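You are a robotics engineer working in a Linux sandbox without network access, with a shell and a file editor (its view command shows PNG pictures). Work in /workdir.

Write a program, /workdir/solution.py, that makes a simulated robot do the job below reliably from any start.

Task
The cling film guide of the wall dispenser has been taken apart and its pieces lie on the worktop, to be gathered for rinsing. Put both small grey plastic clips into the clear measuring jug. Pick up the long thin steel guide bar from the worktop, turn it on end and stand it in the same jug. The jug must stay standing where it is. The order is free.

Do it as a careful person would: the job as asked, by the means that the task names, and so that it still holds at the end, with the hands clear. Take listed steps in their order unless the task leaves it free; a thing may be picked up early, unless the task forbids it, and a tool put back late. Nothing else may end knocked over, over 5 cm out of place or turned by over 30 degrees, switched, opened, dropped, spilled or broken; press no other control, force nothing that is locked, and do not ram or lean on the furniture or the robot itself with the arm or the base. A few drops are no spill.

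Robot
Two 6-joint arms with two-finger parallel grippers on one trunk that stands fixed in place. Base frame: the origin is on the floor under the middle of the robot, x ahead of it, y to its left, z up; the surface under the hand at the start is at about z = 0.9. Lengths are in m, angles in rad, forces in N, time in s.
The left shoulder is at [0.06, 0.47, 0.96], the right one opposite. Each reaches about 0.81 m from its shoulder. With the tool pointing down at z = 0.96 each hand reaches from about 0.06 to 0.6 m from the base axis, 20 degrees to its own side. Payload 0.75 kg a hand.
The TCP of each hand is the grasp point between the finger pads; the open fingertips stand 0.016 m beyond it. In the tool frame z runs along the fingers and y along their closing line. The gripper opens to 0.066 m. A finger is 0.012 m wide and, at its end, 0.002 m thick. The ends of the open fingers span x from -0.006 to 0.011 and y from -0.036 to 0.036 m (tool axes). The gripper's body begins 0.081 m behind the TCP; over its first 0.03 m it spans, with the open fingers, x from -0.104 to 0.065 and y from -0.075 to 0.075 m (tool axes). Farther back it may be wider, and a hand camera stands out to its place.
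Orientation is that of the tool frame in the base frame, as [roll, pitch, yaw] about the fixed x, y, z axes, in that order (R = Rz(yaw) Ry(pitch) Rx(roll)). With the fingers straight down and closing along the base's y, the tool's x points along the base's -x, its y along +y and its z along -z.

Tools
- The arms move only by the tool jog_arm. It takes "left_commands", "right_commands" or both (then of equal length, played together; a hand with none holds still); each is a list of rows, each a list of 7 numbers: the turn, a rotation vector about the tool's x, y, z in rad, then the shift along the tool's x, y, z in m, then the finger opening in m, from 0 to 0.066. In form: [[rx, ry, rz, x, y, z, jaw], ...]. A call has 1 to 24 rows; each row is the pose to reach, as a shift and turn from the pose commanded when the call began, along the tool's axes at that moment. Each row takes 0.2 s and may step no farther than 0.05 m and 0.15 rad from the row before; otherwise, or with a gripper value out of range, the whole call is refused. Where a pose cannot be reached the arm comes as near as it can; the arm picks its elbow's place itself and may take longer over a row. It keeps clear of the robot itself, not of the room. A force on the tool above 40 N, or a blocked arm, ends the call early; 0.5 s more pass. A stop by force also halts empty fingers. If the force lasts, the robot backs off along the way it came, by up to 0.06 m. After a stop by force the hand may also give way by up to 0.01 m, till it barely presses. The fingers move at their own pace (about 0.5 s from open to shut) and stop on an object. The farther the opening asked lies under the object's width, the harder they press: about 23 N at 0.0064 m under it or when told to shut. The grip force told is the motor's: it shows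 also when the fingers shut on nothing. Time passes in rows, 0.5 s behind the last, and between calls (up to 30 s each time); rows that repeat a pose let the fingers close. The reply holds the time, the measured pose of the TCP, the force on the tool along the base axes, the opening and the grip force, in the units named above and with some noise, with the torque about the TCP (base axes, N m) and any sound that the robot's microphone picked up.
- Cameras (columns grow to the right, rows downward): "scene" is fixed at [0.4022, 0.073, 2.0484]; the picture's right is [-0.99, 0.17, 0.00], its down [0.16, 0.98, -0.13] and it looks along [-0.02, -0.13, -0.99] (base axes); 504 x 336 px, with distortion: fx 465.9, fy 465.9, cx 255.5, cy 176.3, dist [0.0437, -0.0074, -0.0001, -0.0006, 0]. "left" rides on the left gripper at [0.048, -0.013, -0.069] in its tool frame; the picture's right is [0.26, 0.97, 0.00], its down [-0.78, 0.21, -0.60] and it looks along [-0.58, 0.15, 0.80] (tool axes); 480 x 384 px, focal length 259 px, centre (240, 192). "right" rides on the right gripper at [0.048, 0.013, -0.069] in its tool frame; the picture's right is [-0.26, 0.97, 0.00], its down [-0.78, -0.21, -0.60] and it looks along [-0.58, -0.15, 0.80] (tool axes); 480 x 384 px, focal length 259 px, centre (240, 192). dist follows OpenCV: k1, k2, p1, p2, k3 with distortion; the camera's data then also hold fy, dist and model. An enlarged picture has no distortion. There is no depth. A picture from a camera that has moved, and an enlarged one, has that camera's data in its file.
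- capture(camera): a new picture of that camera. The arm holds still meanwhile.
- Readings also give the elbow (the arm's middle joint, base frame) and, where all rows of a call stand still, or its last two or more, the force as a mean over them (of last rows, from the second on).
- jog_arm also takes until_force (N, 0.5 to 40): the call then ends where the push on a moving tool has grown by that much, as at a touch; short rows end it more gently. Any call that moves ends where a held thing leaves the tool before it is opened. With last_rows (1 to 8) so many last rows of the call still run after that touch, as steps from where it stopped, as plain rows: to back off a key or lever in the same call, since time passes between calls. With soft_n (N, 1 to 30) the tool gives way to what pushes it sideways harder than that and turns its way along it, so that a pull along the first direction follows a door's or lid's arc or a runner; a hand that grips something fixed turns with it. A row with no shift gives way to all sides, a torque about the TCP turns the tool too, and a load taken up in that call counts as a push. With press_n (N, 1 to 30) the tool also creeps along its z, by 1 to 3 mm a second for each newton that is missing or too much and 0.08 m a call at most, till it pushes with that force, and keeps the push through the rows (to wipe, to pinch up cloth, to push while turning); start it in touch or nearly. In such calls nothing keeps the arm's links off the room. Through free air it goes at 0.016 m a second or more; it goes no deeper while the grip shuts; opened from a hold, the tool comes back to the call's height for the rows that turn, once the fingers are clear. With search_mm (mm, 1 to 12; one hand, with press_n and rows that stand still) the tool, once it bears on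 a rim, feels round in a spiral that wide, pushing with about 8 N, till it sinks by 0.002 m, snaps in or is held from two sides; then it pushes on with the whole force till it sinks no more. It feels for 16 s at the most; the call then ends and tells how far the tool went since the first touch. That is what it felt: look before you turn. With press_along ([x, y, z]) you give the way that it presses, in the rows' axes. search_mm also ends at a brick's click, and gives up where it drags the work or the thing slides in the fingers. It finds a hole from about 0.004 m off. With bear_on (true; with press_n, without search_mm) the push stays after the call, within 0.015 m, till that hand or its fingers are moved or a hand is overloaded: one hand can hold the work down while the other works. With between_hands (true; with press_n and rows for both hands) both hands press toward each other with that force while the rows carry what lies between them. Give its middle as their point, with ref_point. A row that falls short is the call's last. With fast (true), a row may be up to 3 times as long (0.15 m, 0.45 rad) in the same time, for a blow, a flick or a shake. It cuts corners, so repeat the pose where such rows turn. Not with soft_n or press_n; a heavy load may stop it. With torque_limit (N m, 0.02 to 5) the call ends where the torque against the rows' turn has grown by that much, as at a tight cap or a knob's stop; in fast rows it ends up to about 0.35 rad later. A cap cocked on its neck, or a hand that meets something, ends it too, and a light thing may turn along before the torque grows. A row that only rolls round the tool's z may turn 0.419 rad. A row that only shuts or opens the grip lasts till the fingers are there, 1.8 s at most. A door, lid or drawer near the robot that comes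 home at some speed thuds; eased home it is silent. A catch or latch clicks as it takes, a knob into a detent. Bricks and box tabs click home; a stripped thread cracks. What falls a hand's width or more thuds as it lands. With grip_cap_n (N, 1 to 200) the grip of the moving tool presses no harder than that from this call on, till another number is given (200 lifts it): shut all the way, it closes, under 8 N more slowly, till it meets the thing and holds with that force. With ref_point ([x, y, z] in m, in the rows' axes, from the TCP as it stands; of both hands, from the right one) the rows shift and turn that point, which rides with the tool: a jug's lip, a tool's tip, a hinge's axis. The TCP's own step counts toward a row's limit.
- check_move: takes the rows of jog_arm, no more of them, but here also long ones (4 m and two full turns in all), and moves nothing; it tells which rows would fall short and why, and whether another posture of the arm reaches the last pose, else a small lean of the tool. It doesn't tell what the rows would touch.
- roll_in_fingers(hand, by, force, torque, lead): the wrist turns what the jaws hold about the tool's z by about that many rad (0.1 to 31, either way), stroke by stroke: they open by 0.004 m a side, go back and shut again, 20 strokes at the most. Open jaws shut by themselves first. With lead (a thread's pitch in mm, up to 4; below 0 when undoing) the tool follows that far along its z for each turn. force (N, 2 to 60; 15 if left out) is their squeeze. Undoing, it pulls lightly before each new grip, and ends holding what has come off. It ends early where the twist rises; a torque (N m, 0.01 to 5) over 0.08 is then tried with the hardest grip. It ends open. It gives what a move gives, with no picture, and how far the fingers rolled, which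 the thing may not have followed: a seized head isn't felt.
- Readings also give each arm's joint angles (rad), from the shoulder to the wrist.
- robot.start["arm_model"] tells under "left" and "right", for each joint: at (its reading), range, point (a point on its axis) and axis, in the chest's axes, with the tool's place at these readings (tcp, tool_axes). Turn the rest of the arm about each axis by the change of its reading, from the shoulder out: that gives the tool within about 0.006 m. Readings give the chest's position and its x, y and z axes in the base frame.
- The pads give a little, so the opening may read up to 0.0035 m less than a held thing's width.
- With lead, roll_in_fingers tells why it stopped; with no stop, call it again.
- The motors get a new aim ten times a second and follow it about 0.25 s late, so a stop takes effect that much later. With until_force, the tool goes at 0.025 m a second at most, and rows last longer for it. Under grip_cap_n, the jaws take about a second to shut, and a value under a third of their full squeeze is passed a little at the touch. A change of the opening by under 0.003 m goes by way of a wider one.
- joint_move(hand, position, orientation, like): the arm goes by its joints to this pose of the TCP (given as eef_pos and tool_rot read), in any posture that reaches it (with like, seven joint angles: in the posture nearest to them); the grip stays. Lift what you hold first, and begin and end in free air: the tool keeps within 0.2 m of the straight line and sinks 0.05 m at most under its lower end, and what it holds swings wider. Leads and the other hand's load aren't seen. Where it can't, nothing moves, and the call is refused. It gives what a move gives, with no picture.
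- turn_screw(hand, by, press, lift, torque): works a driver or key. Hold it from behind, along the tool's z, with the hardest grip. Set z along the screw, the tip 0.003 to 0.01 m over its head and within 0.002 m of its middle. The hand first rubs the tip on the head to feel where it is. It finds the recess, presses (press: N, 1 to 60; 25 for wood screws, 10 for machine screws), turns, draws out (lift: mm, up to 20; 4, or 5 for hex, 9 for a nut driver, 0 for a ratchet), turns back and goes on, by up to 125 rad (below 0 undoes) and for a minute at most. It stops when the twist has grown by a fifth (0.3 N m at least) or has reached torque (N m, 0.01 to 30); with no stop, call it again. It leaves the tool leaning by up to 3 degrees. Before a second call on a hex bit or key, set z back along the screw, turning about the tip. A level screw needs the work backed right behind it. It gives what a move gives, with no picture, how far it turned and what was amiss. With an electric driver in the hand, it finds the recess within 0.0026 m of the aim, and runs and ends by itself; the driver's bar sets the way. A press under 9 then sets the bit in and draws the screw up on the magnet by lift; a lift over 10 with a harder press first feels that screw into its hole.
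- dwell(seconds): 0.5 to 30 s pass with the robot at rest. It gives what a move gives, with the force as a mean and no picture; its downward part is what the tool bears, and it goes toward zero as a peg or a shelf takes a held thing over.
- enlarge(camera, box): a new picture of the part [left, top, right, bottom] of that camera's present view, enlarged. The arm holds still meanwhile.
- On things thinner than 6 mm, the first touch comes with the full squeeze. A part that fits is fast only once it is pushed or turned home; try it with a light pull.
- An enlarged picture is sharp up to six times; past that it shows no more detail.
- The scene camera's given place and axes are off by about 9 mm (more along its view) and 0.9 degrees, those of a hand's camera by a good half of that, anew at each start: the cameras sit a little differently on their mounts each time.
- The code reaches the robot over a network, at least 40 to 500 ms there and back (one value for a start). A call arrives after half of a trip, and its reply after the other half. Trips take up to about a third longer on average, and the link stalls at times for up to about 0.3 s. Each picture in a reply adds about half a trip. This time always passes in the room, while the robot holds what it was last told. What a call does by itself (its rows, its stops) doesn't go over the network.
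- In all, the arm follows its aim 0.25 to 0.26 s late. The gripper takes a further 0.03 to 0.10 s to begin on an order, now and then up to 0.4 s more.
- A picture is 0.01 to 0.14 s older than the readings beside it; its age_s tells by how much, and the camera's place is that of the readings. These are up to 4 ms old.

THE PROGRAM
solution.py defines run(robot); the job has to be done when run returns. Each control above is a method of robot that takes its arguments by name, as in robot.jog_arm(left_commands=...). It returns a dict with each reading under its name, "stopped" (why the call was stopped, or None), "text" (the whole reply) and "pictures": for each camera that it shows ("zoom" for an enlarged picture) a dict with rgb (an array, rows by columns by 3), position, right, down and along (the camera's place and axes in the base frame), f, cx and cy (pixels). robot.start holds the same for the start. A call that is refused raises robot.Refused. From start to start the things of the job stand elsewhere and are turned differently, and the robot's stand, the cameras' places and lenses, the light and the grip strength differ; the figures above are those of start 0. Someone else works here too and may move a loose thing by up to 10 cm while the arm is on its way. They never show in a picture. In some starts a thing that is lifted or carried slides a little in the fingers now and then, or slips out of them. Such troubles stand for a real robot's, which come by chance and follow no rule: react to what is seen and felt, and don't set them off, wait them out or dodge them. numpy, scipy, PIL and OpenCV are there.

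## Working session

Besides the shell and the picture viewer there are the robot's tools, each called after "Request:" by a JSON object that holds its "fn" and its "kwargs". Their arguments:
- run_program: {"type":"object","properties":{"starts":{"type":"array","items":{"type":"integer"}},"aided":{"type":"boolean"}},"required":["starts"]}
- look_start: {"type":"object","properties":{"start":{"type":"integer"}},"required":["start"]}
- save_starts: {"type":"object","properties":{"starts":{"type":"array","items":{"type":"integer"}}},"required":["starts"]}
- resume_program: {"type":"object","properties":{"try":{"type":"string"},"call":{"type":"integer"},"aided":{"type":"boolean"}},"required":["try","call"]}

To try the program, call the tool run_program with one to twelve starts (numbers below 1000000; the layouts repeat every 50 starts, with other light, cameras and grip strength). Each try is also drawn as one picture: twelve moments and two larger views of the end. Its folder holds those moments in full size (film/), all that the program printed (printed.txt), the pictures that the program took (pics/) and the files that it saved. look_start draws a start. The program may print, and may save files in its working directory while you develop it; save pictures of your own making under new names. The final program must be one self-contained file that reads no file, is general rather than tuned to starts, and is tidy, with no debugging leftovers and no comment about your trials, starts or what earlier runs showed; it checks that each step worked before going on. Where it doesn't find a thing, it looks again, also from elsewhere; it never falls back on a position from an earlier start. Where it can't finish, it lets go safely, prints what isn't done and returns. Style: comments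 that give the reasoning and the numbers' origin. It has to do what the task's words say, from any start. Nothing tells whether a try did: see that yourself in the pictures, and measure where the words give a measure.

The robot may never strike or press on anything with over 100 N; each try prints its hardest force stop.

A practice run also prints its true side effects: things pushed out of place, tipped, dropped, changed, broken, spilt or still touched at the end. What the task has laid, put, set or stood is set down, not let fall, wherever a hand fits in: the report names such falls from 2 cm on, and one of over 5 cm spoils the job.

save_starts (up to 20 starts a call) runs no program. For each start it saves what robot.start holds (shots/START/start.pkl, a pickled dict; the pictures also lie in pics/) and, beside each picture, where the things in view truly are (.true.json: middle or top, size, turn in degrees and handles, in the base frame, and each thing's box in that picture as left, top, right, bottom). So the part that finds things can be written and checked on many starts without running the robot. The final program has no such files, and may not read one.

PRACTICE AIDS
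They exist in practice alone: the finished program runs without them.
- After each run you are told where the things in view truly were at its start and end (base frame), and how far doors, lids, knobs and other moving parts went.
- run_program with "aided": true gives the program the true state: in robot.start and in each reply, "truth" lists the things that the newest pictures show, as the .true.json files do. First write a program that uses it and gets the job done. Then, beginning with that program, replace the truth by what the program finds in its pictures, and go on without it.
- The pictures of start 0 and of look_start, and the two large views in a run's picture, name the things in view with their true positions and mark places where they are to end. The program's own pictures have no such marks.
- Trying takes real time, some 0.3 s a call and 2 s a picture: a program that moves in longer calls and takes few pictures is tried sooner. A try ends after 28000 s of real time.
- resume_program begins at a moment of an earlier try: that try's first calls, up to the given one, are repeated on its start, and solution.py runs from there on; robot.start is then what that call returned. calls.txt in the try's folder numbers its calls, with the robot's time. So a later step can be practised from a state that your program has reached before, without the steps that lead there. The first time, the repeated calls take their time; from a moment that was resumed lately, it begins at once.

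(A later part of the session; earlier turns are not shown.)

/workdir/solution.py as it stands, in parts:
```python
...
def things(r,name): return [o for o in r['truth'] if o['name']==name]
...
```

```bash
mkdir -p /workdir/src; cd /workdir/src; cat > 00_head.py <<'E'
"""Gather the two film clips and the guide bar in the measuring jug.

The scene camera finds the things; the hand's own camera guides the last centimetres of each
grasp; the worktop and the jug's floor are found by touch.  The clips go first, because the
standing bar would be in the hand's way.  The scene is looked at afresh before every step, so a
thing that was moved, missed or lost on the way is simply fetched from where it then lies.

Lengths are in m, angles in rad, places in the base frame.
"""
from itertools import product

import cv2
import numpy as np
from scipy import ndimage
from scipy.optimize import least_squares
from scipy.spatial.transform import Rotation

UP = np.array([0.0, 0.0, 1.0])
DEG = np.pi / 180
TOP = 0.9                                   # the worktop's height, from the task

# Sizes of the things, measured on the things themselves.
CLIP_LENGTH, CLIP_RADIUS = 0.030, 0.0082    # a tube, slit along its underside
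BAR_LENGTH, BAR_RADIUS = 0.367, 0.007
JUG_HEIGHT, JUG_FLOOR = 0.145, 0.004        # of the rim and of the floor, over the worktop
JUG_FOOT, JUG_RIM = 0.044, 0.060            # outer radii
JUG_SPOUT, JUG_HANDLE = 0.073, 0.100        # how far these stand out from the axis
RIM = TOP + JUG_HEIGHT
LYING = TOP + 0.007                         # height of the axis of a clip or bar that lies flat

# The hand, in its tool frame, from the robot's description.
JAW_OPEN = 0.066
TIP = np.array([0.0025, 0.0, 0.016])        # the middle between the fingers' ends
PAD = np.array([0.0025, 0.0, 0.008])        # where a lying thing's axis is, the tips being down


class Setback(Exception):
    """A step did not work; the job goes on with a fresh look at the scene."""


# ---------------------------------------------------------------- geometry

def unit(v):
    v = np.asarray(v, float)
    return v / np.linalg.norm(v)


def level(v):
    return np.array([v[0], v[1], 0.0])


def heading(angle):
    return np.array([np.cos(angle), np.sin(angle), 0.0])


def bearing(v):
    return float(np.arctan2(v[1], v[0]))


def turn(axis, angle):
    """Rotation about the x, y or z axis (0, 1, 2)."""
    i, j = (axis + 1) % 3, (axis + 2) % 3
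    m = np.eye(3)
    m[i, i] = m[j, j] = np.cos(angle)
    m[j, i] = np.sin(angle)
    m[i, j] = -m[j, i]
    return m


def frame(z, x):
    """Axes as columns: z as given, x as near to the given one as it can be."""
    z = unit(z)
    x = unit(x - (x @ z) * z)
    return np.column_stack([x, np.cross(z, x), z])


def turn_between(first, second):
    """Rotation vector from one orientation to another, in the axes of the first."""
    return Rotation.from_matrix(first.T @ second).as_rotvec()


def pose_between(first, second, part):
    rest = Rotation.from_rotvec(part * turn_between(first[1], second[1])).as_matrix()
    return first[0] + part * (second[0] - first[0]), first[1] @ rest


def shifted(pose, by):
    return pose[0] + by, pose[1]


def off_segment(points, a, b):
    """Distance of each point from the segment a-b."""
    d = np.subtract(b, a)
    t = np.clip((points - a) @ d / (d @ d), 0, 1)
    return np.linalg.norm(points - a - t[..., None] * d, axis=-1)


class Rod:
    """A clip or the bar: its middle, the direction of its axis, its length and radius."""

    def __init__(self, middle, axis, length, radius):
        self.middle, self.axis = np.array(middle, float), unit(axis)
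        self.length, self.radius = length, radius

    def ends(self):
        return self.middle - self.axis * self.length / 2, self.middle + self.axis * self.length / 2

    def points(self):
        return np.linspace(*self.ends(), max(3, int(self.length / 0.015)))

    def gap(self, points):
        return off_segment(points, *self.ends()) - self.radius

    def in_tool(self, pose):
        return Rod((self.middle - pose[0]) @ pose[1], self.axis @ pose[1], self.length, self.radius)

    def carried(self, pose):
        return Rod(pose[0] + pose[1] @ self.middle, pose[1] @ self.axis, self.length, self.radius)


def clip_at(middle, yaw):
    return Rod(middle, heading(yaw), CLIP_LENGTH, CLIP_RADIUS)


def bar_at(middle, yaw):
    return Rod(middle, heading(yaw), BAR_LENGTH, BAR_RADIUS)


class Jug:
    """The jug: the foot of its axis and the direction of its handle (None if not made out)."""

    def __init__(self, foot, handle):
        self.foot, self.handle = np.array([foot[0], foot[1], TOP]), handle

    def gap(self, points):
        """Distance of each point from the wall, the spout and the handle."""
        rel = points - self.foot
        radial = np.stack([np.hypot(rel[..., 0], rel[..., 1]), rel[..., 2]], axis=-1)
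        gap = off_segment(radial, (JUG_FOOT, 0.0), (JUG_RIM, JUG_HEIGHT))
        grip = [(JUG_RIM, 0.125), (JUG_HANDLE - 0.008, 0.125), (JUG_HANDLE - 0.012, 0.04)]
        if self.handle is None:             # then it may be on any side
            return np.min([gap] + [off_segment(radial, a, b) - 0.008
                                   for a, b in zip(grip, grip[1:])], axis=0)
        out = heading(self.handle)
        grip = [out * r + UP * z for r, z in grip]
        spout = off_segment(rel, -out * JUG_RIM + UP * 0.13, -out * JUG_SPOUT + UP * JUG_HEIGHT)
        return np.min([gap, spout] + [off_segment(rel, a, b) - 0.010
                                      for a, b in zip(grip, grip[1:])], axis=0)

E
cat > 20_arm.py <<'E'

# ---------------------------------------------------------------- the arms

# The tool's axes with all wrist joints at zero, in the forearm's axes (x along the forearm).
FLANGE = np.array([[0.0, 0.0, 1.0], [0.0, 1.0, 0.0], [-1.0, 0.0, 0.0]])
MOVING = [0, 1, 3, 4, 5, 6]                 # the third of the seven listed joints is fixed


def hand_points(jaw):
    """Points on the fingers, the gripper's body and its camera, in the tool frame.

    The fingers are wedges that widen from their ends to 0.06 m by 0.035 m; the body is a cross
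    of the rail (along y) and a bracket (along x), as wide as the robot's description says.
    """
    points = []
    for z in np.linspace(TIP[2], -0.075, 8):
        part = min(1.0, (TIP[2] - z) / 0.07)
        points += [(TIP[0] + sx * (0.007 + 0.023 * part), sy * (jaw / 2 + 0.002 + 0.033 * part), z)
                   for sx in (-1, 0, 1) for sy in (-1, 1)]
    for z in (-0.081, -0.115):
        points += product((-0.035, 0.0, 0.035), np.linspace(-0.075, 0.075, 9), [z])
        points += product(np.linspace(-0.104, 0.065, 10), (-0.03, 0.0, 0.03), [z])
    points += product((0.035, 0.063), (-0.026, 0.0, 0.026), (-0.057, -0.081))
    points += product((-0.04, 0.04), (-0.04, 0.04), (-0.14, -0.17, -0.2, -0.23))
    return np.array(points)


class Arm:
    """One arm: its kinematics, its newest readings and its moves."""

    def __init__(self, robot, name):
        self.robot, self.name, self.reply, self.jaw = robot, name, robot.start, JAW_OPEN
        self.load = None                    # what the hand holds, as a Rod in the tool frame
        model, chest = robot.start["arm_model"][name], np.array(robot.start["chest position"])
        point, at = np.array(model["point"]) + chest, model["at"]
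        upper, fore = point[3] - point[1], point[5] - point[3]
        self.shoulder, self.range = point[1], np.array(model["range"])[MOVING]
        self.upper, self.fore = np.linalg.norm(upper), np.linalg.norm(fore)
        self.hand = np.linalg.norm(model["tcp"] + chest - point[5])
        self.mirror = np.sign(model["axis"][0][2])      # one arm is the other's mirror image
        self.upper_rise = np.arctan2(upper[2], upper[0]) + at[1]        # at zero readings
        self.fore_rise = np.arctan2(fore[2], fore[0]) + at[1] + at[3]
        self.home = self.joints

    @property
    def joints(self):
        return np.array(self.reply[self.name + "_joint angles"])[MOVING]

    @property
    def pose(self):
        return (np.array(self.reply[self.name + "_eef_pos"]),
                Rotation.from_euler("xyz", self.reply[self.name + "_tool_rot"]).as_matrix())

    @property
    def width(self):
        return self.reply[self.name + "_gripper_width"]

    def forward(self, q):
        """The tool's pose at joint angles q, and the elbow's place."""
        swing = turn(2, self.mirror * q[0])
        elbow = self.shoulder + (swing @ turn(1, q[1] - self.upper_rise))[:, 0] * self.upper
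        fore = swing @ turn(1, q[1] + q[2] - self.fore_rise)
        axes = fore @ turn(0, self.mirror * q[3]) @ turn(1, q[4]) @ turn(0, self.mirror * q[5]) @ FLANGE
        return (elbow + fore[:, 0] * self.fore + axes[:, 2] * self.hand, axes), elbow

    def solve(self, pose, spare=0.02):
        """Joint angles for a pose, or None.

        Only the posture of the start is used (elbow up, wrist bent one way by 0.25 rad or more),
        so that no path crosses a singular pose.  `spare` of the reach, and a like part of each
        joint's range, is kept for corrections.
        """
        wrist = pose[0] - pose[1][:, 2] * self.hand - self.shoulder
        far, a, b = np.linalg.norm(wrist), self.upper, self.fore
        if not 0.2 < far < a + b - spare:
            return None
        swing, rise = bearing(wrist), np.arcsin(wrist[2] / far)
        upper = rise + np.arccos((a * a + far * far - b * b) / (2 * a * far))
        fore = rise - np.arccos((b * b + far * far - a * a) / (2 * b * far))
        m = (turn(2, swing) @ turn(1, -fore)).T @ pose[1] @ FLANGE.T
        q = np.array([self.mirror * swing, self.upper_rise - upper,
                      self.fore_rise - self.upper_rise + upper - fore,
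                      self.mirror * np.arctan2(m[1, 0], -m[2, 0]), np.arccos(np.clip(m[0, 0], -1, 1)),
                      self.mirror * np.arctan2(m[0, 1], m[0, 2])])
        margin = 5 * spare
        inside = np.all(q > self.range[:, 0] + margin) and np.all(q < self.range[:, 1] - margin)
        return q if inside and q[4] > 0.15 + margin else None

    def solve_all(self, poses, spare=0.02):
        """Joint angles for a chain of poses, or None if one fails or a joint would wrap round."""
        chain = []
        for pose in poses:
            q = self.solve(pose, spare)
            if q is None or (chain and np.abs(q - chain[-1]).max() > 1.5):
                return None
            chain.append(q)
        return chain

    def jog(self, rows, **options):
        rows = [[float(v) for v in row] for row in rows]
        self.reply = self.robot.jog_arm(**{self.name + "_commands": rows}, **options)
        return self.reply["stopped"]

    def follow(self, path, pace=1.0, **options):
        """Run along path(0..1), a pose; returns why the move was stopped, or None.

        At pace 1 a row takes 0.035 m or 0.12 rad at most, which leaves room under the limits of
        0.05 m and 0.15 rad; the move starts and ends more slowly, so that nothing is flung.
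        """
        parts = np.linspace(0, 1, 41)
        poses = [path(t) for t in parts]
        steps = [max(np.linalg.norm(b[0] - a[0]) / 0.035,
                     np.linalg.norm(turn_between(a[1], b[1])) / 0.12, 1e-6) / pace
                 for a, b in zip(poses, poses[1:])]
        run = np.concatenate([[0], np.cumsum(steps)])
        count = int(np.ceil(run[-1]))
        share = np.ones(count) if count < 3 else np.array([0.4] + [1] * count + [0.4])
        marks = np.concatenate([[0], np.cumsum(share)]) * run[-1] / share.sum()
        poses = [path(t) for t in np.interp(marks, run, parts)]
        for first in range(0, len(poses) - 1, 24):
            p, axes = poses[first]
            stop = self.jog([[*turn_between(axes, b), *((a - p) @ axes), self.jaw]
                             for a, b in poses[first + 1:first + 25]], **options)
            if stop:
                return stop
        return None

    def check(self, stop):
        if self.load is not None and (self.width < 0.005 or "left the" in (stop or "")):
            self.load = None
            raise Setback("the %s hand lost what it held" % self.name)
        if stop:
            raise Setback("the %s arm was stopped: %s" % (self.name, stop))

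    def line(self, goal, pace=1.0):
        start = self.pose
        self.check(self.follow(lambda t: pose_between(start, goal, t), pace))

    def settle(self, goal, within=0.002, pace=1.0):
        """Go straight to a pose and work off what the soft joints leave, up to 0.01 m."""
        self.line(goal, pace)
        for _ in range(3):
            if np.linalg.norm(goal[0] - self.pose[0]) < within:
                break
            self.line(pose_between(self.pose, goal, 0.8))

    def swing(self, stations, pace=1.0):
        """Go by the joints through a list of joint angles."""
        stations = np.array([self.joints] + list(stations))
        marks = np.linspace(0, 1, len(stations))
        self.check(self.follow(
            lambda t: self.forward([np.interp(t, marks, column) for column in stations.T])[0], pace))

    def touch(self, goal, expected):
        """Go slowly toward a pose until the hand bears on something; True if it does.

        Joint friction shows in the force and can end a move in free air, mostly at its start.
        So a stop counts only where the hand has come within 0.008 m of the height at which the
        touch is expected, or where going on a second time gains nothing.
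        """
        for attempt in range(6):
            start = self.pose
            stop = self.follow(lambda t: pose_between(start, goal, t), 0.09, until_force=4.0)
            if not stop:
                return False
            self.check(None if "as much as was asked" in stop else stop)
            height = self.pose[0][2]
            if height < expected + 0.002 or (attempt and start[0][2] - height < 0.001):
                return True
        return False

    def grip(self, jaw):
        """Open or shut the fingers; three rows give them the 0.5 s that they need."""
        self.jaw = jaw
        self.jog([[0, 0, 0, 0, 0, 0, jaw]] * 3)

E
cat > 40_plan.py <<'E'

# ---------------------------------------------------------------- planning

class Room:
    """What the hands must keep off."""

    def __init__(self):
        self.jug = None
        self.standing = None                # the bar, once it leans in the jug
        self.lying = []                     # clips and bar on the worktop
        self.clutter = None                 # distance of points from everything else on it

    def gap(self, points):
        """Least distance of the points from the tall things."""
        gap = 1.0 if self.jug is None else self.jug.gap(points).min()
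        if self.standing is not None:       # it may have rolled along the rim
            gap = min(gap, self.standing.gap(points).min() - 0.01)
        if self.clutter is not None:
            gap = min(gap, self.clutter(points).min())
        return gap


def placed(points, pose):
    return pose[0] + points @ pose[1].T


def path_gap(arm, stations, room):
    """Least clearance of the hand, the forearm and the load on a joint path."""
    hand, least = hand_points(max(arm.jaw, 0.02)), 1.0
    for a, b in zip(stations, stations[1:]):
        for q in np.linspace(a, b, 2 + int(np.abs(b - a).max() / 0.06)):
            pose, elbow = arm.forward(q)
            wrist = pose[0] - pose[1][:, 2] * arm.hand
            points = np.vstack([placed(hand, pose), np.linspace(elbow, wrist, 8) - 0.035 * UP])
            if arm.load is not None:
                load = arm.load.carried(pose).points()
                points = np.vstack([points, load])
                # The load stays off the arm's own links, and short of the robot's camera pole.
                least = min(least, off_segment(load, elbow, wrist).min() - 0.05,
                            off_segment(load, arm.shoulder, elbow).min() - 0.06, load[:, 0].min() - 0.1)
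            # The dispenser's open lid hangs over the back of the worktop.
            lid = np.maximum(0.70 - points[:, 0], 1.22 - points[:, 2]).min()
            least = min(least, room.gap(points), points[:, 2].min() - TOP - 0.01, lid)
    return least


def route(arm, goal, room):
    """Joint stations to the goal: straight if that is clear, else by way of a raised arm."""
    start = arm.joints
    need = min(0.025, path_gap(arm, [start, start], room) - 0.003, path_gap(arm, [goal, goal], room) - 0.003)
    options = [[goal]]
    for lift, fold in product((0.15, 0.3, 0.5, 0.8), (0.0, 0.3, -0.25)):
        up = np.array([0, -lift, fold * lift * 2, 0, 0, 0])
        options += [[start + part * (goal - start) + up, goal] for part in (0.5, 0.2, 0.8)]
        options.append([start + up, goal + up, goal])
    best = None
    for stations in options:
        if any(arm.solve(arm.forward(q)[0], 0.008) is None for q in stations[:-1]):
            continue
        gap = path_gap(arm, [start] + stations, room)
        if gap >= need:
            return stations
        if best is None or gap > best[0]:
            best = gap, stations
    if best[0] < min(need, 0.008):
        raise Setback("no clear way for the %s arm" % arm.name)
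    return best[1]


class Grasp:
    """A way to take a lying thing from above, given relative to the thing.

    yaw: of the tool's x against the thing's axis; pitch: lean of the tool toward its x;
    roll: lean toward one finger; offset: of the grip from the thing's middle, along its axis.
    """

    def __init__(self, yaw, pitch, roll, offset, jaw):
        self.yaw, self.pitch, self.roll, self.offset, self.jaw = yaw, pitch, roll, offset, jaw
        self.cost = 0.0

    def pose(self, thing):
        axes = frame(-UP, heading(bearing(thing.axis) + self.yaw)) @ turn(0, self.roll) @ turn(1, -self.pitch)
        return thing.middle + thing.axis * self.offset - axes @ PAD, axes

    def way_in(self, thing):
        """Poses from which the hand looks at the thing, from afar and from close by, and the grip."""
        grip = self.pose(thing)
        return [shifted(grip, -0.08 * grip[1][:, 2] + 0.01 * UP), shifted(grip, 0.027 * UP), grip]


def rate_grasp(arm, grasp, thing, room):
    """Add the cost of tight spots to a grasp; returns its joint angles, or None if it won't do."""
    poses = grasp.way_in(thing)
    chain = arm.solve_all(poses)
    if chain is None:
        return None
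    hand = hand_points(grasp.jaw)
    gap = min(room.gap(placed(hand, pose)) for pose in poses)
    body = placed(hand[hand[:, 2] < -0.03], poses[-1])
    if gap < 0.004 or body[:, 2].min() < TOP + 0.016:
        return None
    fingers = placed(hand[hand[:, 2] > -0.03], poses[-1])
    beside = min([other.gap(fingers).min() for other in room.lying if other is not thing], default=1.0)
    grasp.cost += 150 * max(0, 0.03 - gap) + 400 * max(0, 0.007 - beside)
    return chain


def clip_grasps(arm, clip, room):
    """The grasps of a clip that this arm can make, the best first.

    Best is across the tube with the tool upright.  Leaning along the tube does little harm; a
    lean toward one finger lifts the other off the tube, and an askew grip must turn the clip.
    """
    found = []
    for quarter, skew, pitch, roll in product(range(4), (0, -18, 18), (0, 12, 24, 33, -12, -22), (0, -10, 10)):
        endwise = quarter % 2
        grasp = Grasp((90 * quarter + skew) * DEG, pitch * DEG, roll * DEG, 0.0, 0.048 if endwise else 0.034)
        grasp.cost = 2.5 * endwise + abs(skew) / 15 + (pitch / 24) ** 2 + abs(roll) / 10
        chain = rate_grasp(arm, grasp, clip, room)
        if chain is not None:
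            grasp.cost += 0.15 * abs(chain[0][5])
            found.append(grasp)
    return sorted(found, key=lambda grasp: grasp.cost)


def clip_release(arm, room):
    """Poses over and in the jug's mouth for letting a clip go, or None.

    The hand is wider than the jug, so only the fingers fit in: as deep as leaves 0.016 m all
    round, which covers the errors of the jug's place and of the hand's.
    """
    jug, hand, best = room.jug, hand_points(0.03), None
    outward = bearing(jug.foot - arm.shoulder)
    for side, lean, past in product((0, -20, 20, -40, 40), range(10, 75, 8), (0.01, 0.0, -0.012)):
        way = heading(outward + side * DEG)
        axes = frame(way * np.sin(lean * DEG) - UP * np.cos(lean * DEG), -way - UP * 0.01)
        over = (jug.foot + way * past + UP * (JUG_HEIGHT + 0.035) - axes @ PAD, axes)
        if arm.solve(over) is None:
            continue
        for drop in np.arange(0.0, 0.09, 0.005):
            pose = shifted(over, -drop * UP)
            if arm.solve(pose) is None or room.gap(placed(hand, pose)) < 0.016:
                break
            merit = drop - abs(side) * 1e-4 - abs(past) * 0.3
            if drop >= 0.025 and (best is None or merit > best[0]):
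                best = merit, over, pose
    return best and best[1:]


def bar_way(jug, held, azimuth, spin):
    """Poses that stand the held bar in the jug: beside it, over it, in it, and on the floor.

    `held` is the bar in the tool frame, its axis from foot to top.  The bar ends leaning toward
    `azimuth`, with the hand turned round it by `spin` from its lower side.  Left alone it comes
    to rest at 33 degrees, its foot at the far wall; it is brought to 25, with the foot 0.018 m
    past the middle, which keeps a good centimetre from wall and rim and leaves it under a
    centimetre to sink.
    """
    side = heading(azimuth)
    in_tool = frame(held.axis, np.array([0.0, 0.0, -1.0]))
    poses = []
    for out, height, lean in ((0.075, JUG_HEIGHT + 0.04, 20), (0.0, JUG_HEIGHT + 0.035, 20),
                              (0.0, JUG_HEIGHT - 0.03, 20), (-0.016, 0.04, 22),
                              (-0.018, JUG_FLOOR + 0.003, 25)):
        axes = frame(side * np.sin(lean * DEG) + UP * np.cos(lean * DEG), side) @ turn(2, spin) @ in_tool.T
        poses.append((jug.foot + side * out + UP * height - axes @ held.ends()[0], axes))
    return poses


def backed_off(pose):
    """Where the open fingers are clear of a bar that has sunk 0.03 m in between them."""
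    return shifted(pose, -0.085 * pose[1][:, 2] + 0.01 * UP)


def bar_stand(arm, held, room, near):
    """The cost, azimuth and spin of the best way to stand the bar in the jug, or None."""
    hand, best = hand_points(0.045), None
    inward = bearing(arm.shoulder - room.jug.foot)
    for side, spin in product((0, -20, 20, -40, 40, -60, 60), (0, -15, 15, -30, 30)):
        poses = bar_way(room.jug, held, inward + side * DEG, spin * DEG)
        poses.append(backed_off(poses[-1]))
        chain = arm.solve_all(poses)
        if chain is None:
            continue
        points = np.vstack([placed(hand, pose) for pose in poses[3:]])
        gap = min(room.gap(points), points[:, 2].min() - TOP - 0.02)
        cost = (abs(spin) / 20 + abs(side) / 60 + 150 * max(0, 0.025 - gap)
                + 0.3 * np.abs(chain[0] - near)[3:].sum() + 4 * max(0, 0.55 - min(q[4] for q in chain)))
        if gap > 0.008 and (best is None or cost < best[0]):
            best = cost, inward + side * DEG, spin * DEG
    return best


def upright(held):
    """The held bar with its axis from foot to top; the top is on the hand camera's side."""
    return Rod(held.middle, held.axis * np.sign(held.axis[0]), held.length, held.radius)


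def bar_grasps(arm, bar, room):
    """The grasps of the bar that this arm can make, the best first.

    The tool leans toward the bar's future top: the bar's lean in the jug then leaves the hand
    about level, clear of jug and worktop.  The grip is a little above the middle, so that the
    bar hangs foot down and the fingers stay well over the rim.
    """
    found = []
    for end, pitch, roll, offset in product((1, -1), (25, 32, 15), (0, -8, 8, -15, 15), (0.03, 0.05, 0.075)):
        grasp = Grasp(0.0 if end > 0 else np.pi, pitch * DEG, roll * DEG, end * offset, 0.034)
        grasp.cost = abs(pitch - 25) / 15 + (roll / 10) ** 2 + (offset - 0.03) * 50
        if rate_grasp(arm, grasp, bar, room) is not None:
            found.append(grasp)
    return sorted(found, key=lambda grasp: grasp.cost)

E
cat > ../dev/aided_job.py <<'E'

class Log:
    def __init__(s,robot):
        s.r=robot; s.start=robot.start; s.Refused=robot.Refused; s.log=[('start',{},s.strip(robot.start),'')]; s.tag=''; s.truth={}
    def strip(s,r):
        d=dict(r); d['pictures']={c:{k:v for k,v in p.items() if k!='rgb'} for c,p in r.get('pictures',{}).items()}; return d
    def __getattr__(s,n):
        f=getattr(s.r,n)
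        def g(**k):
            r=f(**k); s.log.append((n,k,s.strip(r),s.tag)); s.last=r; return r
        return g
    def save(s):
        import pickle; pickle.dump(s.log,open('log.pkl','wb'))
NOTES=[]
def note(*a): NOTES.append(' '.join(str(x) for x in a))
def proj(p,X):
    d=np.asarray(X)-p['position']; z=d@p['along']
    return np.array([p['cx']+p['f']*(d@p['right'])/z, p['cy']+p['f']*(d@p['down'])/z])
def zoom(robot,X,k):
    u=proj(robot.start['pictures']['scene'],X); w,h=252/k,168/k
    u=np.clip(u,[w,h],[504-w,336-h])
    return robot.enlarge(camera='scene',box=[int(u[0]-w),int(u[1]-h),int(u[0]+w),int(u[1]+h)])
def parse(T):
    jug=bar=None; clips=[]
    for o in T:
        y=np.radians(o.get('yaw',0)); c=np.array(o['centre'])
        if o['name']=='measuring jug': jug=Jug(c-0.0137*heading(y),y)
        if o['name']=='guide bar': bar=bar_at(c,y)
        if o['name']=='film clip': clips.append(clip_at(c+0.0038*heading(y-np.pi/2),y))
    return jug,bar,clips
def run(robot):
    robot=Log(robot)
    try: main(robot)
    except Setback as e: note('SETBACK',e); print(e)
    finally: robot.save(); open('notes.txt','w').write('\n'.join(NOTES))
def main(robot):
    arms=[Arm(robot,n) for n in('left','right')]; room=Room(); sc=robot.start['pictures']['scene']
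    robot.tag='survey'; T={}
    P=np.array([proj(sc,[x,y,.9]) for x in np.linspace(.22,.74,12) for y in np.linspace(-.36,.36,12)])
    for i,j in product(range(3),range(3)):
        b=[168*i,112*j,168*i+168,112*j+112]
        if np.any((P>b[:2]).all(1)&(P<b[2:]).all(1)):
            for o in robot.enlarge(camera='scene',box=b)['truth']: T[o['name'],tuple(o['centre'])]=o
    room.jug,bar,clips=parse(T.values()); room.lying=clips+[bar]
    for a in arms:
        s=np.sign(a.shoulder[1]); t=70*DEG
        R=frame(np.array([0,-s*np.sin(t),-np.cos(t)]),-UP); tip=np.array([0.42,np.clip(sc['position'][1]+s*0.1,-0.2,0.2)*0+s*max(0.1,s*sc['position'][1]+0.03),1.13])
        a.jaw=0; a.swing(route(a,a.solve((tip-R@TIP,R)),room)); robot.tag='tip '+a.name; zoom(robot,tip,4)
        a.jaw=JAW_OPEN; a.swing(route(a,a.home,room))
    def take(a,g,th,kind):
        a.jaw=g.jaw; w=g.way_in(th)
        a.swing(route(a,a.solve(w[0]),room)); a.settle(w[0],0.005)
        for k in range(2):
            robot.tag='%s%d %s'%(kind,k,a.name); r=robot.capture(camera=a.name); _,b,c=parse(r['truth'])
            new=b if kind=='bar' else min(c,key=lambda c:np.linalg.norm(c.middle-th.middle),default=None)
            if new is not None and np.linalg.norm(new.middle-th.middle)>0.004:
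                note('MOVED',kind,k,th.middle,new.middle); raise KeyError(new)
            a.settle(w[1])
        t=a.touch(shifted(w[2],-0.012*UP),w[2][0][2]); note('touch',kind,t,np.round(1000*(a.pose[0]-w[2][0]),1))
        robot.tag='%s2 %s'%(kind,a.name); robot.capture(camera=a.name)
        a.line(shifted(a.pose,0.002*UP)); a.grip(0); note('width',a.width)
        if a.width<0.005: raise Setback('missed')
        a.load=th.in_tool(w[2]); room.lying.remove(th)
        a.line(w[0],0.5); robot.tag='%s3 %s'%(kind,a.name); robot.capture(camera=a.name)
    todo=list(clips)
    while todo:
        c=todo.pop(0); opts=[]
        for a in arms:
            rel=clip_release(a,room); G=clip_grasps(a,c,room)
            if rel and G: opts.append((G[0].cost+30*(rel[1][0][2]-1.0),a,G[0],rel))
        if not opts: note('NO PLAN clip',c.middle); continue
        _,a,g,rel=min(opts,key=lambda o:o[0]); note('clip',a.name,np.round(np.degrees([g.yaw,g.pitch,g.roll])),round(g.cost,2),'release',np.round(rel[1][0],3),np.round(rel[1][1][:,2],2))
        for b in arms:
            if b is not a and np.abs(b.joints-b.home).max()>0.1: b.swing(route(b,b.home,room))
        try: take(a,g,c,'clip')
        except KeyError as e:
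            room.lying.remove(c); room.lying.append(e.args[0]); todo.insert(0,e.args[0]); a.line(g.way_in(c)[0]); continue
        a.swing(route(a,a.solve(rel[0]),room)); a.settle(rel[0],0.004)
        robot.tag='overjug '+a.name; j=parse(zoom(robot,room.jug.foot,3)['truth'])[0]
        if j and np.linalg.norm(j.foot-room.jug.foot)>0.005:
            note('JUG MOVED',room.jug.foot,j.foot); room.jug=j; rel=clip_release(a,room); a.line(rel[0])
        a.settle(rel[1],0.004,0.4); a.load=None; a.grip(a.width+0.012); a.line(rel[0],0.6)
        a.swing(route(a,a.home,room)); robot.tag='injug'; zoom(robot,room.jug.foot,4)
    for rep in range(3):
        opts=[]
        for a in arms:
            for g in bar_grasps(a,bar,room)[:8]:
                st=bar_stand(a,upright(bar.in_tool(g.pose(bar))),room,a.solve(g.pose(bar)))
                if st: opts.append((g.cost+st[0],a,g,st))
        if not opts: note('NO PLAN bar'); return
        _,a,g,st=min(opts,key=lambda o:o[0]); note('bar',a.name,np.round(np.degrees([g.yaw,g.pitch,g.roll])),g.offset,round(g.cost,2),round(st[0],2),np.round(np.degrees([st[1]-bearing(a.shoulder-room.jug.foot),st[2]])))
        try: take(a,g,bar,'bar'); break
        except KeyError as e:
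            room.lying.remove(bar); a.line(g.way_in(bar)[0]); bar=e.args[0]; room.lying.append(bar)
    a.load=upright(a.load); W=bar_way(room.jug,a.load,st[1],st[2])
    def look(t):
        robot.tag=t+' '+a.name; m=a.load.carried(a.pose); r=zoom(robot,m.middle-0.06*m.axis,2)
        for o in r['truth']:
            if o['name']=='guide bar':
                ti,y=np.radians([o['tilt'],o['yaw']]); u=heading(y)*abs(np.cos(ti))+UP*abs(np.sin(ti)); u2=u*[-1,-1,1]
                u=u if u@m.axis>u2@m.axis else u2
                note(t,'mid err',np.round(1000*(o['centre']-m.middle)),'foot err',np.round(1000*(o['centre']-u*BAR_LENGTH/2-m.ends()[0])),'deg',round(np.degrees(np.arccos(min(1,u@m.axis))),1))
        robot.capture(camera=a.name)
    rt=route(a,a.solve(W[0]),room); note('route',len(rt),round(path_gap(a,[a.joints]+rt,room),3))
    a.swing(rt,0.8); a.settle(W[0],0.005); look('beside')
    a.settle(W[1],0.004,0.6); look('over')
    a.line(W[2],0.6); a.settle(W[3],0.004,0.5)
    t=a.touch(pose_between(W[3],W[4],1.4),W[4][0][2]); note('floor',t,np.round(1000*(a.pose[0]-W[4][0]),1)); look('floor')
    room.standing=a.load.carried(a.pose); a.load=None; a.grip(0.018); a.grip(0.045); a.line(backed_off(a.pose),0.3)
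    a.swing(route(a,a.home,room)); robot.tag='end'; r=zoom(robot,room.jug.foot+0.1*UP,2)
    note([(o['name'],o['centre'],o['tilt']) for o in r['truth'] if o['name'] in('guide bar','measuring jug','film clip')])
E
cd ..; cat src/00_head.py src/20_arm.py src/40_plan.py dev/aided_job.py > solution.py
cat > dev/plan_test.py <<'E'
exec(open('solution.py').read())
import pickle, json, time, sys
class R: pass
for i in range(40):
    r=R(); r.start=pickle.load(open(f'shots/{i}/start.pkl','rb'))
    arms=[Arm(r,n) for n in('left','right')]; room=Room()
    room.jug,bar,clips=parse(json.load(open(f'shots/{i}/pics/000_scene.true.json'))['things']); room.lying=clips+[bar]
    t0=time.time(); out=[]
    rels={a.name:clip_release(a,room) for a in arms}
    for c in clips:
        opts=[(G[0].cost+30*(rels[a.name][1][0][2]-1.0),a,G[0]) for a in arms if rels[a.name] for G in [clip_grasps(a,c,room)] if G]
        if not opts: out.append('NONE'); continue
        _,a,g=min(opts,key=lambda o:o[0]); out.append('%s %s %.1f z%.3f'%(a.name[0],np.round(np.degrees([g.yaw,g.pitch,g.roll])).astype(int),g.cost,rels[a.name][1][0][2]))
    room.lying=[bar]; opts=[]
    for a in arms:
        for g in bar_grasps(a,bar,room)[:8]:
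            st=bar_stand(a,upright(bar.in_tool(g.pose(bar))),room,a.solve(g.pose(bar)))
            if st: opts.append((g.cost+st[0],a,g,st))
    if opts:
        _,a,g,st=min(opts,key=lambda o:o[0]); out.append('BAR %s %s %.2f %.1f %.1f %s'%(a.name[0],np.round(np.degrees([g.pitch,g.roll])).astype(int),g.offset,g.cost,st[0],np.round(np.degrees([st[1]-bearing(a.shoulder-room.jug.foot),st[2]])).astype(int)))
    else: out.append('BAR NONE')
    print(i,' | '.join(out),'%.1fs'%(time.time()-t0))
E
python3 dev/plan_test.py
```

```text
0 NONE | r [0 0 0] 0.2 z1.062 | BAR r [25  0] 0.03 0.0 1.1 [-20   0] 0.5s
1 r [180  12   0] 0.3 z1.033 | r [0 0 0] 0.2 z1.033 | BAR r [25  0] -0.03 0.0 1.1 [20  0] 0.9s
2 l [180   0   0] 0.1 z1.062 | l [0 0 0] 3.6 z1.062 | BAR r [25  0] -0.03 0.0 1.1 [-20   0] 0.7s
3 l [180   0   0] 0.1 z1.048 | BAR r [15  0] -0.03 0.7 1.3 [-20   0] 0.6s
4 l [180   0   0] 0.1 z1.053 | l [180   0   0] 0.0 z1.053 | BAR r [25  0] -0.03 0.0 1.2 [-20   0] 0.8s
5 r [180   0   0] 0.1 z1.033 | r [0 0 0] 0.1 z1.033 | BAR r [25  0] -0.03 0.0 1.1 [20  0] 1.0s
6 r [180   0   0] 0.1 z1.062 | r [180   0   0] 0.2 z1.062 | BAR r [25  0] 0.03 0.0 1.0 [-20   0] 0.7s
7 NONE | BAR l [25  0] 0.03 0.4 2.4 [ 0 15] 0.6s
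8 r [0 0 0] 0.0 z1.048 | r [0 0 0] 0.1 z1.048 | BAR r [25  0] -0.03 0.0 1.1 [-20   0] 1.1s
9 r [-18  33  10] 5.0 z1.053 | r [180   0   0] 0.2 z1.053 | BAR r [25  0] 0.03 0.0 1.1 [-20   0] 0.8s
10 r [198  33 -10] 5.0 z1.053 | r [180 -22   0] 1.9 z1.053 | BAR r [25  0] 0.03 0.0 1.1 [-20   0] 0.6s
11 r [ 0 12  0] 0.4 z1.053 | r [0 0 0] 0.2 z1.053 | BAR r [25  0] 0.03 0.1 1.1 [-20   0] 1.1s
12 l [180   0   0] 0.1 z1.053 | r [0 0 0] 0.3 z1.062 | BAR r [25  8] 0.03 0.6 1.1 [-20   0] 1.1s
13 l [180  24   0] 1.1 z1.058 | BAR r [25  0] 0.03 0.0 1.1 [-20   0] 0.5s
14 r [0 0 0] 0.1 z1.058 | r [0 0 0] 0.2 z1.058 | BAR r [25  0] -0.03 0.0 1.1 [-20   0] 0.9s
15 r [0 0 0] 0.1 z1.048 | r [180   0   0] 0.2 z1.048 | BAR l [15  0] -0.03 0.7 1.3 [20  0] 1.1s
16 r [180 -12  10] 2.0 z1.053 | BAR r [25  0] 0.03 0.0 1.1 [-20   0] 0.7s
17 l [0 0 0] 0.1 z1.048 | l [180  24   0] 1.1 z1.048 | BAR l [25  0] 0.03 0.0 1.0 [20  0] 0.8s
18 r [0 0 0] 0.1 z1.058 | l [0 0 0] 0.1 z1.062 | BAR r [25  0] -0.03 0.0 1.2 [-20   0] 1.2s
19 NONE | NONE | BAR r [25  0] -0.03 0.0 1.1 [-20   0] 0.5s
20 r [0 0 0] 0.0 z1.062 | l [180  12   0] 0.9 z1.053 | BAR r [32  8] 0.05 2.1 1.1 [-20   0] 1.2s
21 NONE | NONE | BAR l [25  0] 0.03 0.0 1.2 [20  0] 0.4s
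22 l [0 0 0] 0.2 z1.053 | NONE | BAR r [15  0] 0.03 0.7 1.2 [-20   0] 0.7s
23 l [180   0   0] 0.1 z1.038 | l [180  12   0] 0.3 z1.038 | BAR r [25  0] 0.05 1.3 2.4 [  0 -15] 0.9s
24 r [ 0 24  0] 1.1 z1.053 | r [180   0   0] 0.0 z1.053 | BAR l [25  0] -0.03 0.0 1.2 [20  0] 0.8s
25 l [0 0 0] 0.1 z1.062 | l [ 0 12  0] 0.4 z1.062 | BAR l [32 -8] -0.05 2.1 1.1 [20  0] 0.7s
26 r [180  12   0] 0.4 z1.062 | r [180   0   0] 0.2 z1.062 | BAR r [25  0] -0.03 0.0 1.2 [-20   0] 0.8s
27 r [180   0   0] 0.2 z1.048 | r [0 0 0] 0.2 z1.048 | BAR r [25  0] 0.03 0.0 1.1 [-20   0] 0.9s
28 l [0 0 0] 0.2 z1.058 | l [180 -22 -10] 2.1 z1.058 | BAR r [25  0] 0.03 0.0 1.2 [-20   0] 0.8s
29 l [ 0 12  0] 0.3 z1.058 | r [0 0 0] 0.6 z1.053 | BAR r [25  0] 0.05 1.0 1.1 [-20   0] 1.0s
30 l [180   0   0] 0.2 z1.062 | l [ 0  0 10] 1.2 z1.062 | BAR l [25  0] 0.03 0.0 1.2 [20  0] 0.6s
31 l [180   0   0] 0.1 z1.062 | l [180  12   0] 0.3 z1.062 | BAR l [25  0] -0.03 0.0 1.2 [20  0] 0.6s
32 l [180   0   0] 0.1 z1.038 | NONE | BAR r [25  0] -0.03 0.0 1.2 [-20   0] 0.8s
33 l [180   0   0] 0.0 z1.053 | l [180  33   0] 1.9 z1.053 | BAR r [25  0] 0.03 0.0 1.1 [-20   0] 0.7s
34 r [0 0 0] 0.1 z1.053 | r [180   0   0] 0.0 z1.053 | BAR l [25  0] 0.03 0.0 1.1 [20  0] 0.9s
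35 l [  0 -22   0] 3.1 z1.062 | r [0 0 0] 0.1 z1.038 | BAR l [25  0] -0.03 0.0 1.1 [20  0] 0.8s
36 r [270  24   0] 3.5 z1.053 | r [0 0 0] 0.2 z1.053 | BAR r [25  0] 0.03 0.0 1.1 [20  0] 0.7s
37 r [180  12   0] 0.7 z1.038 | r [0 0 0] 0.2 z1.038 | BAR l [25 -8] -0.03 3.0 1.2 [20  0] 0.7s
38 r [  0 -22   0] 1.1 z1.048 | r [0 0 0] 0.1 z1.048 | BAR r [25  0] 0.03 0.0 1.1 [-20   0] 0.8s
39 NONE | BAR r [25  0] -0.03 0.0 1.1 [-20   0] 0.3s
```

```bash
cd /workdir; python3 - <<'E'
s=open('src/40_plan.py').read()
a=s.index("    jug, hand, best = room.jug, hand_points(0.03), None"); b=s.index("    return best and best[1:]")
s=s[:a]+'''    jug, hand, best = room.jug, hand_points(0.03), None
    outward = bearing(jug.foot - arm.shoulder)
    for side, lean, spin, past in product((0, -25, 25), range(10, 80, 6), (0, 45, -45, 135, -135, 160, -160),
                                          (0.015, 0.0, -0.015)):
        way = heading(outward + side * DEG)
        axes = frame(way * np.sin(lean * DEG) - UP * np.cos(lean * DEG), -way - UP * 0.01) @ turn(2, spin * DEG)
        over = (jug.foot + way * past + UP * (JUG_HEIGHT + 0.03) - axes @ PAD, axes)
        if arm.solve(over) is None:
            continue
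        for drop in np.arange(0.0, 0.1, 0.005):
            pose = shifted(over, -drop * UP)
            if arm.solve(pose) is None or room.gap(placed(hand, pose)) < 0.016:
                break
            merit = drop - abs(side) * 1e-4 - abs(spin) * 3e-5 - abs(past) * 0.3
            if drop >= 0.02 and (best is None or merit > best[0]):
                best = merit, over, pose; globals()['DBG']=(side,lean,spin,past,round(drop,3))
'''+s[b:]
open('src/40_plan.py','w').write(s)
E
cat src/00_head.py src/20_arm.py src/40_plan.py dev/aided_job.py > solution.py
cat > dev/t3.py <<'E'
exec(open('solution.py').read())
import pickle, json, time, sys
class R: pass
for i in range(0,40,2):
    r=R(); r.start=pickle.load(open(f'shots/{i}/start.pkl','rb'))
    arms=[Arm(r,n) for n in('left','right')]; room=Room()
    room.jug,bar,clips=parse(json.load(open(f'shots/{i}/pics/000_scene.true.json'))['things']); room.lying=clips+[bar]
    t0=time.time(); out=[]
    for a in arms:
        DBG=None; clip_release(a,room); out.append((round(float(np.linalg.norm(level(a.shoulder-room.jug.foot))),2),DBG and [float(x) for x in DBG]))
    print(i,*out,round(time.time()-t0,1))
E
python3 dev/t3.py
```

```text
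0 (0.76, None) (0.67, [0.0, 46.0, 0.0, 0.0, 0.02]) 0.3
2 (0.68, [0.0, 52.0, 0.0, 0.0, 0.02]) (0.73, None) 0.3
4 (0.63, [0.0, 40.0, 0.0, 0.0, 0.025]) (0.71, None) 0.5
6 (0.7, None) (0.68, [0.0, 52.0, 0.0, 0.0, 0.02]) 0.3
8 (0.8, None) (0.58, [0.0, 28.0, 0.0, 0.015, 0.045]) 0.6
10 (0.78, None) (0.62, [0.0, 34.0, 0.0, 0.0, 0.03]) 0.5
12 (0.63, [0.0, 40.0, 0.0, 0.015, 0.03]) (0.67, [0.0, 46.0, 0.0, 0.0, 0.02]) 0.6
14 (0.72, None) (0.65, [0.0, 46.0, 0.0, 0.0, 0.02]) 0.4
16 (0.72, None) (0.62, [0.0, 40.0, 0.0, 0.015, 0.03]) 0.5
18 (0.67, [0.0, 46.0, 0.0, 0.0, 0.02]) (0.64, [0.0, 40.0, 0.0, 0.0, 0.025]) 0.5
20 (0.64, [0.0, 40.0, 0.0, 0.0, 0.025]) (0.67, [0.0, 52.0, 0.0, 0.0, 0.02]) 0.5
22 (0.64, [0.0, 40.0, 0.0, 0.0, 0.025]) (0.74, None) 0.4
24 (0.72, None) (0.62, [0.0, 34.0, 0.0, 0.0, 0.03]) 0.5
26 (0.74, None) (0.66, [0.0, 46.0, 0.0, 0.0, 0.02]) 0.3
28 (0.65, [0.0, 46.0, 0.0, 0.0, 0.02]) (0.69, [0.0, 52.0, 0.0, 0.0, 0.02]) 0.5
30 (0.68, [0.0, 52.0, 0.0, 0.0, 0.02]) (0.75, None) 0.3
32 (0.57, [0.0, 28.0, 0.0, 0.015, 0.045]) (0.72, None) 0.8
34 (0.71, None) (0.64, [0.0, 40.0, 0.0, 0.0, 0.025]) 0.5
36 (0.83, None) (0.61, [0.0, 34.0, 0.0, 0.0, 0.03]) 0.5
38 (0.76, None) (0.58, [0.0, 28.0, 0.0, 0.015, 0.04]) 0.7
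```

```bash
cd /workdir; python3 - <<'E'
s=open('src/40_plan.py').read()
a=s.index("def clip_release"); b=s.index("def bar_way")
s=s[:a]+'''def clip_release(arm, room):
    """The cost and the poses over and in the jug's mouth for letting a clip go, or None.

    The hand is wider than the jug, so only the fingers fit in: as deep as leaves 0.015 m all
    round, which covers the errors of the jug's place and of the hand's.  The farther the jug,
    the more the tool must lean, and the less deep it gets.
    """
    jug, hand, best = room.jug, hand_points(0.03), None
    outward = bearing(jug.foot - arm.shoulder)
    for side, lean, spin, past in product((0, -20, 20), range(10, 86, 5), (0, 140, -140), (0.012, 0.0, -0.015)):
        way = heading(outward + side * DEG)
        axes = frame(way * np.sin(lean * DEG) - UP * np.cos(lean * DEG), -way) @ turn(2, spin * DEG)
        at_rim = (jug.foot + way * past + UP * JUG_HEIGHT - axes @ PAD, axes)
        for height in np.arange(0.05, -0.07, -0.005):
            pose, over = shifted(at_rim, height * UP), shifted(at_rim, max(height + 0.01, 0.03) * UP)
            if arm.solve_all([over, pose]) is None:
                continue
            if room.gap(placed(hand, pose)) < 0.015:
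                break
            cost = 30 * height + 600 * max(0, height - 0.012) + abs(side) / 200 + abs(spin) / 500 + 10 * abs(past)
            if best is None or cost < best[0]:
                best = cost, over, pose
    return best


'''+s[b:]
open('src/40_plan.py','w').write(s)
s=open('dev/aided_job.py').read()
s=s.replace("opts.append((G[0].cost+30*(rel[1][0][2]-1.0),a,G[0],rel))","opts.append((G[0].cost+rel[0],a,G[0],rel[1:]))").replace("rel=clip_release(a,room); a.line","rel=clip_release(a,room)[1:]; a.line")
open('dev/aided_job.py','w').write(s)
E
cat src/00_head.py src/20_arm.py src/40_plan.py dev/aided_job.py > solution.py
sed -i 's/DBG=None; clip_release(a,room); out.append.*/c=clip_release(a,room); out.append((round(float(np.linalg.norm(level(a.shoulder-room.jug.foot))),2),c and (round(float(c[0]),1),round(float(c[2][0][2]),3),round(float(c[2][1][2,0]),1))))/; s/range(0,40,2)/(0,7,10,19,21,22,36,39)/' dev/t3.py; python3 dev/t3.py
```

```text
0 (0.76, (15.0, 1.084, -1.0)) (0.67, (0.2, 1.057, -0.7)) 0.4
7 (0.74, (8.8, 1.075, -0.9)) (0.61, (-0.0, 1.048, -0.6)) 0.6
10 (0.78, None) (0.62, (0.0, 1.053, -0.6)) 0.4
19 (0.69, (0.4, 1.062, -0.8)) (0.69, (2.3, 1.067, -0.8)) 0.4
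21 (0.71, (2.3, 1.066, -0.9)) (0.71, (2.3, 1.066, -0.9)) 0.4
22 (0.64, (0.2, 1.058, -0.6)) (0.74, (15.0, 1.086, -0.9)) 0.4
36 (0.83, None) (0.61, (-0.0, 1.048, -0.6)) 0.4
39 (0.88, None) (0.69, (2.3, 1.067, -0.8)) 0.3
```

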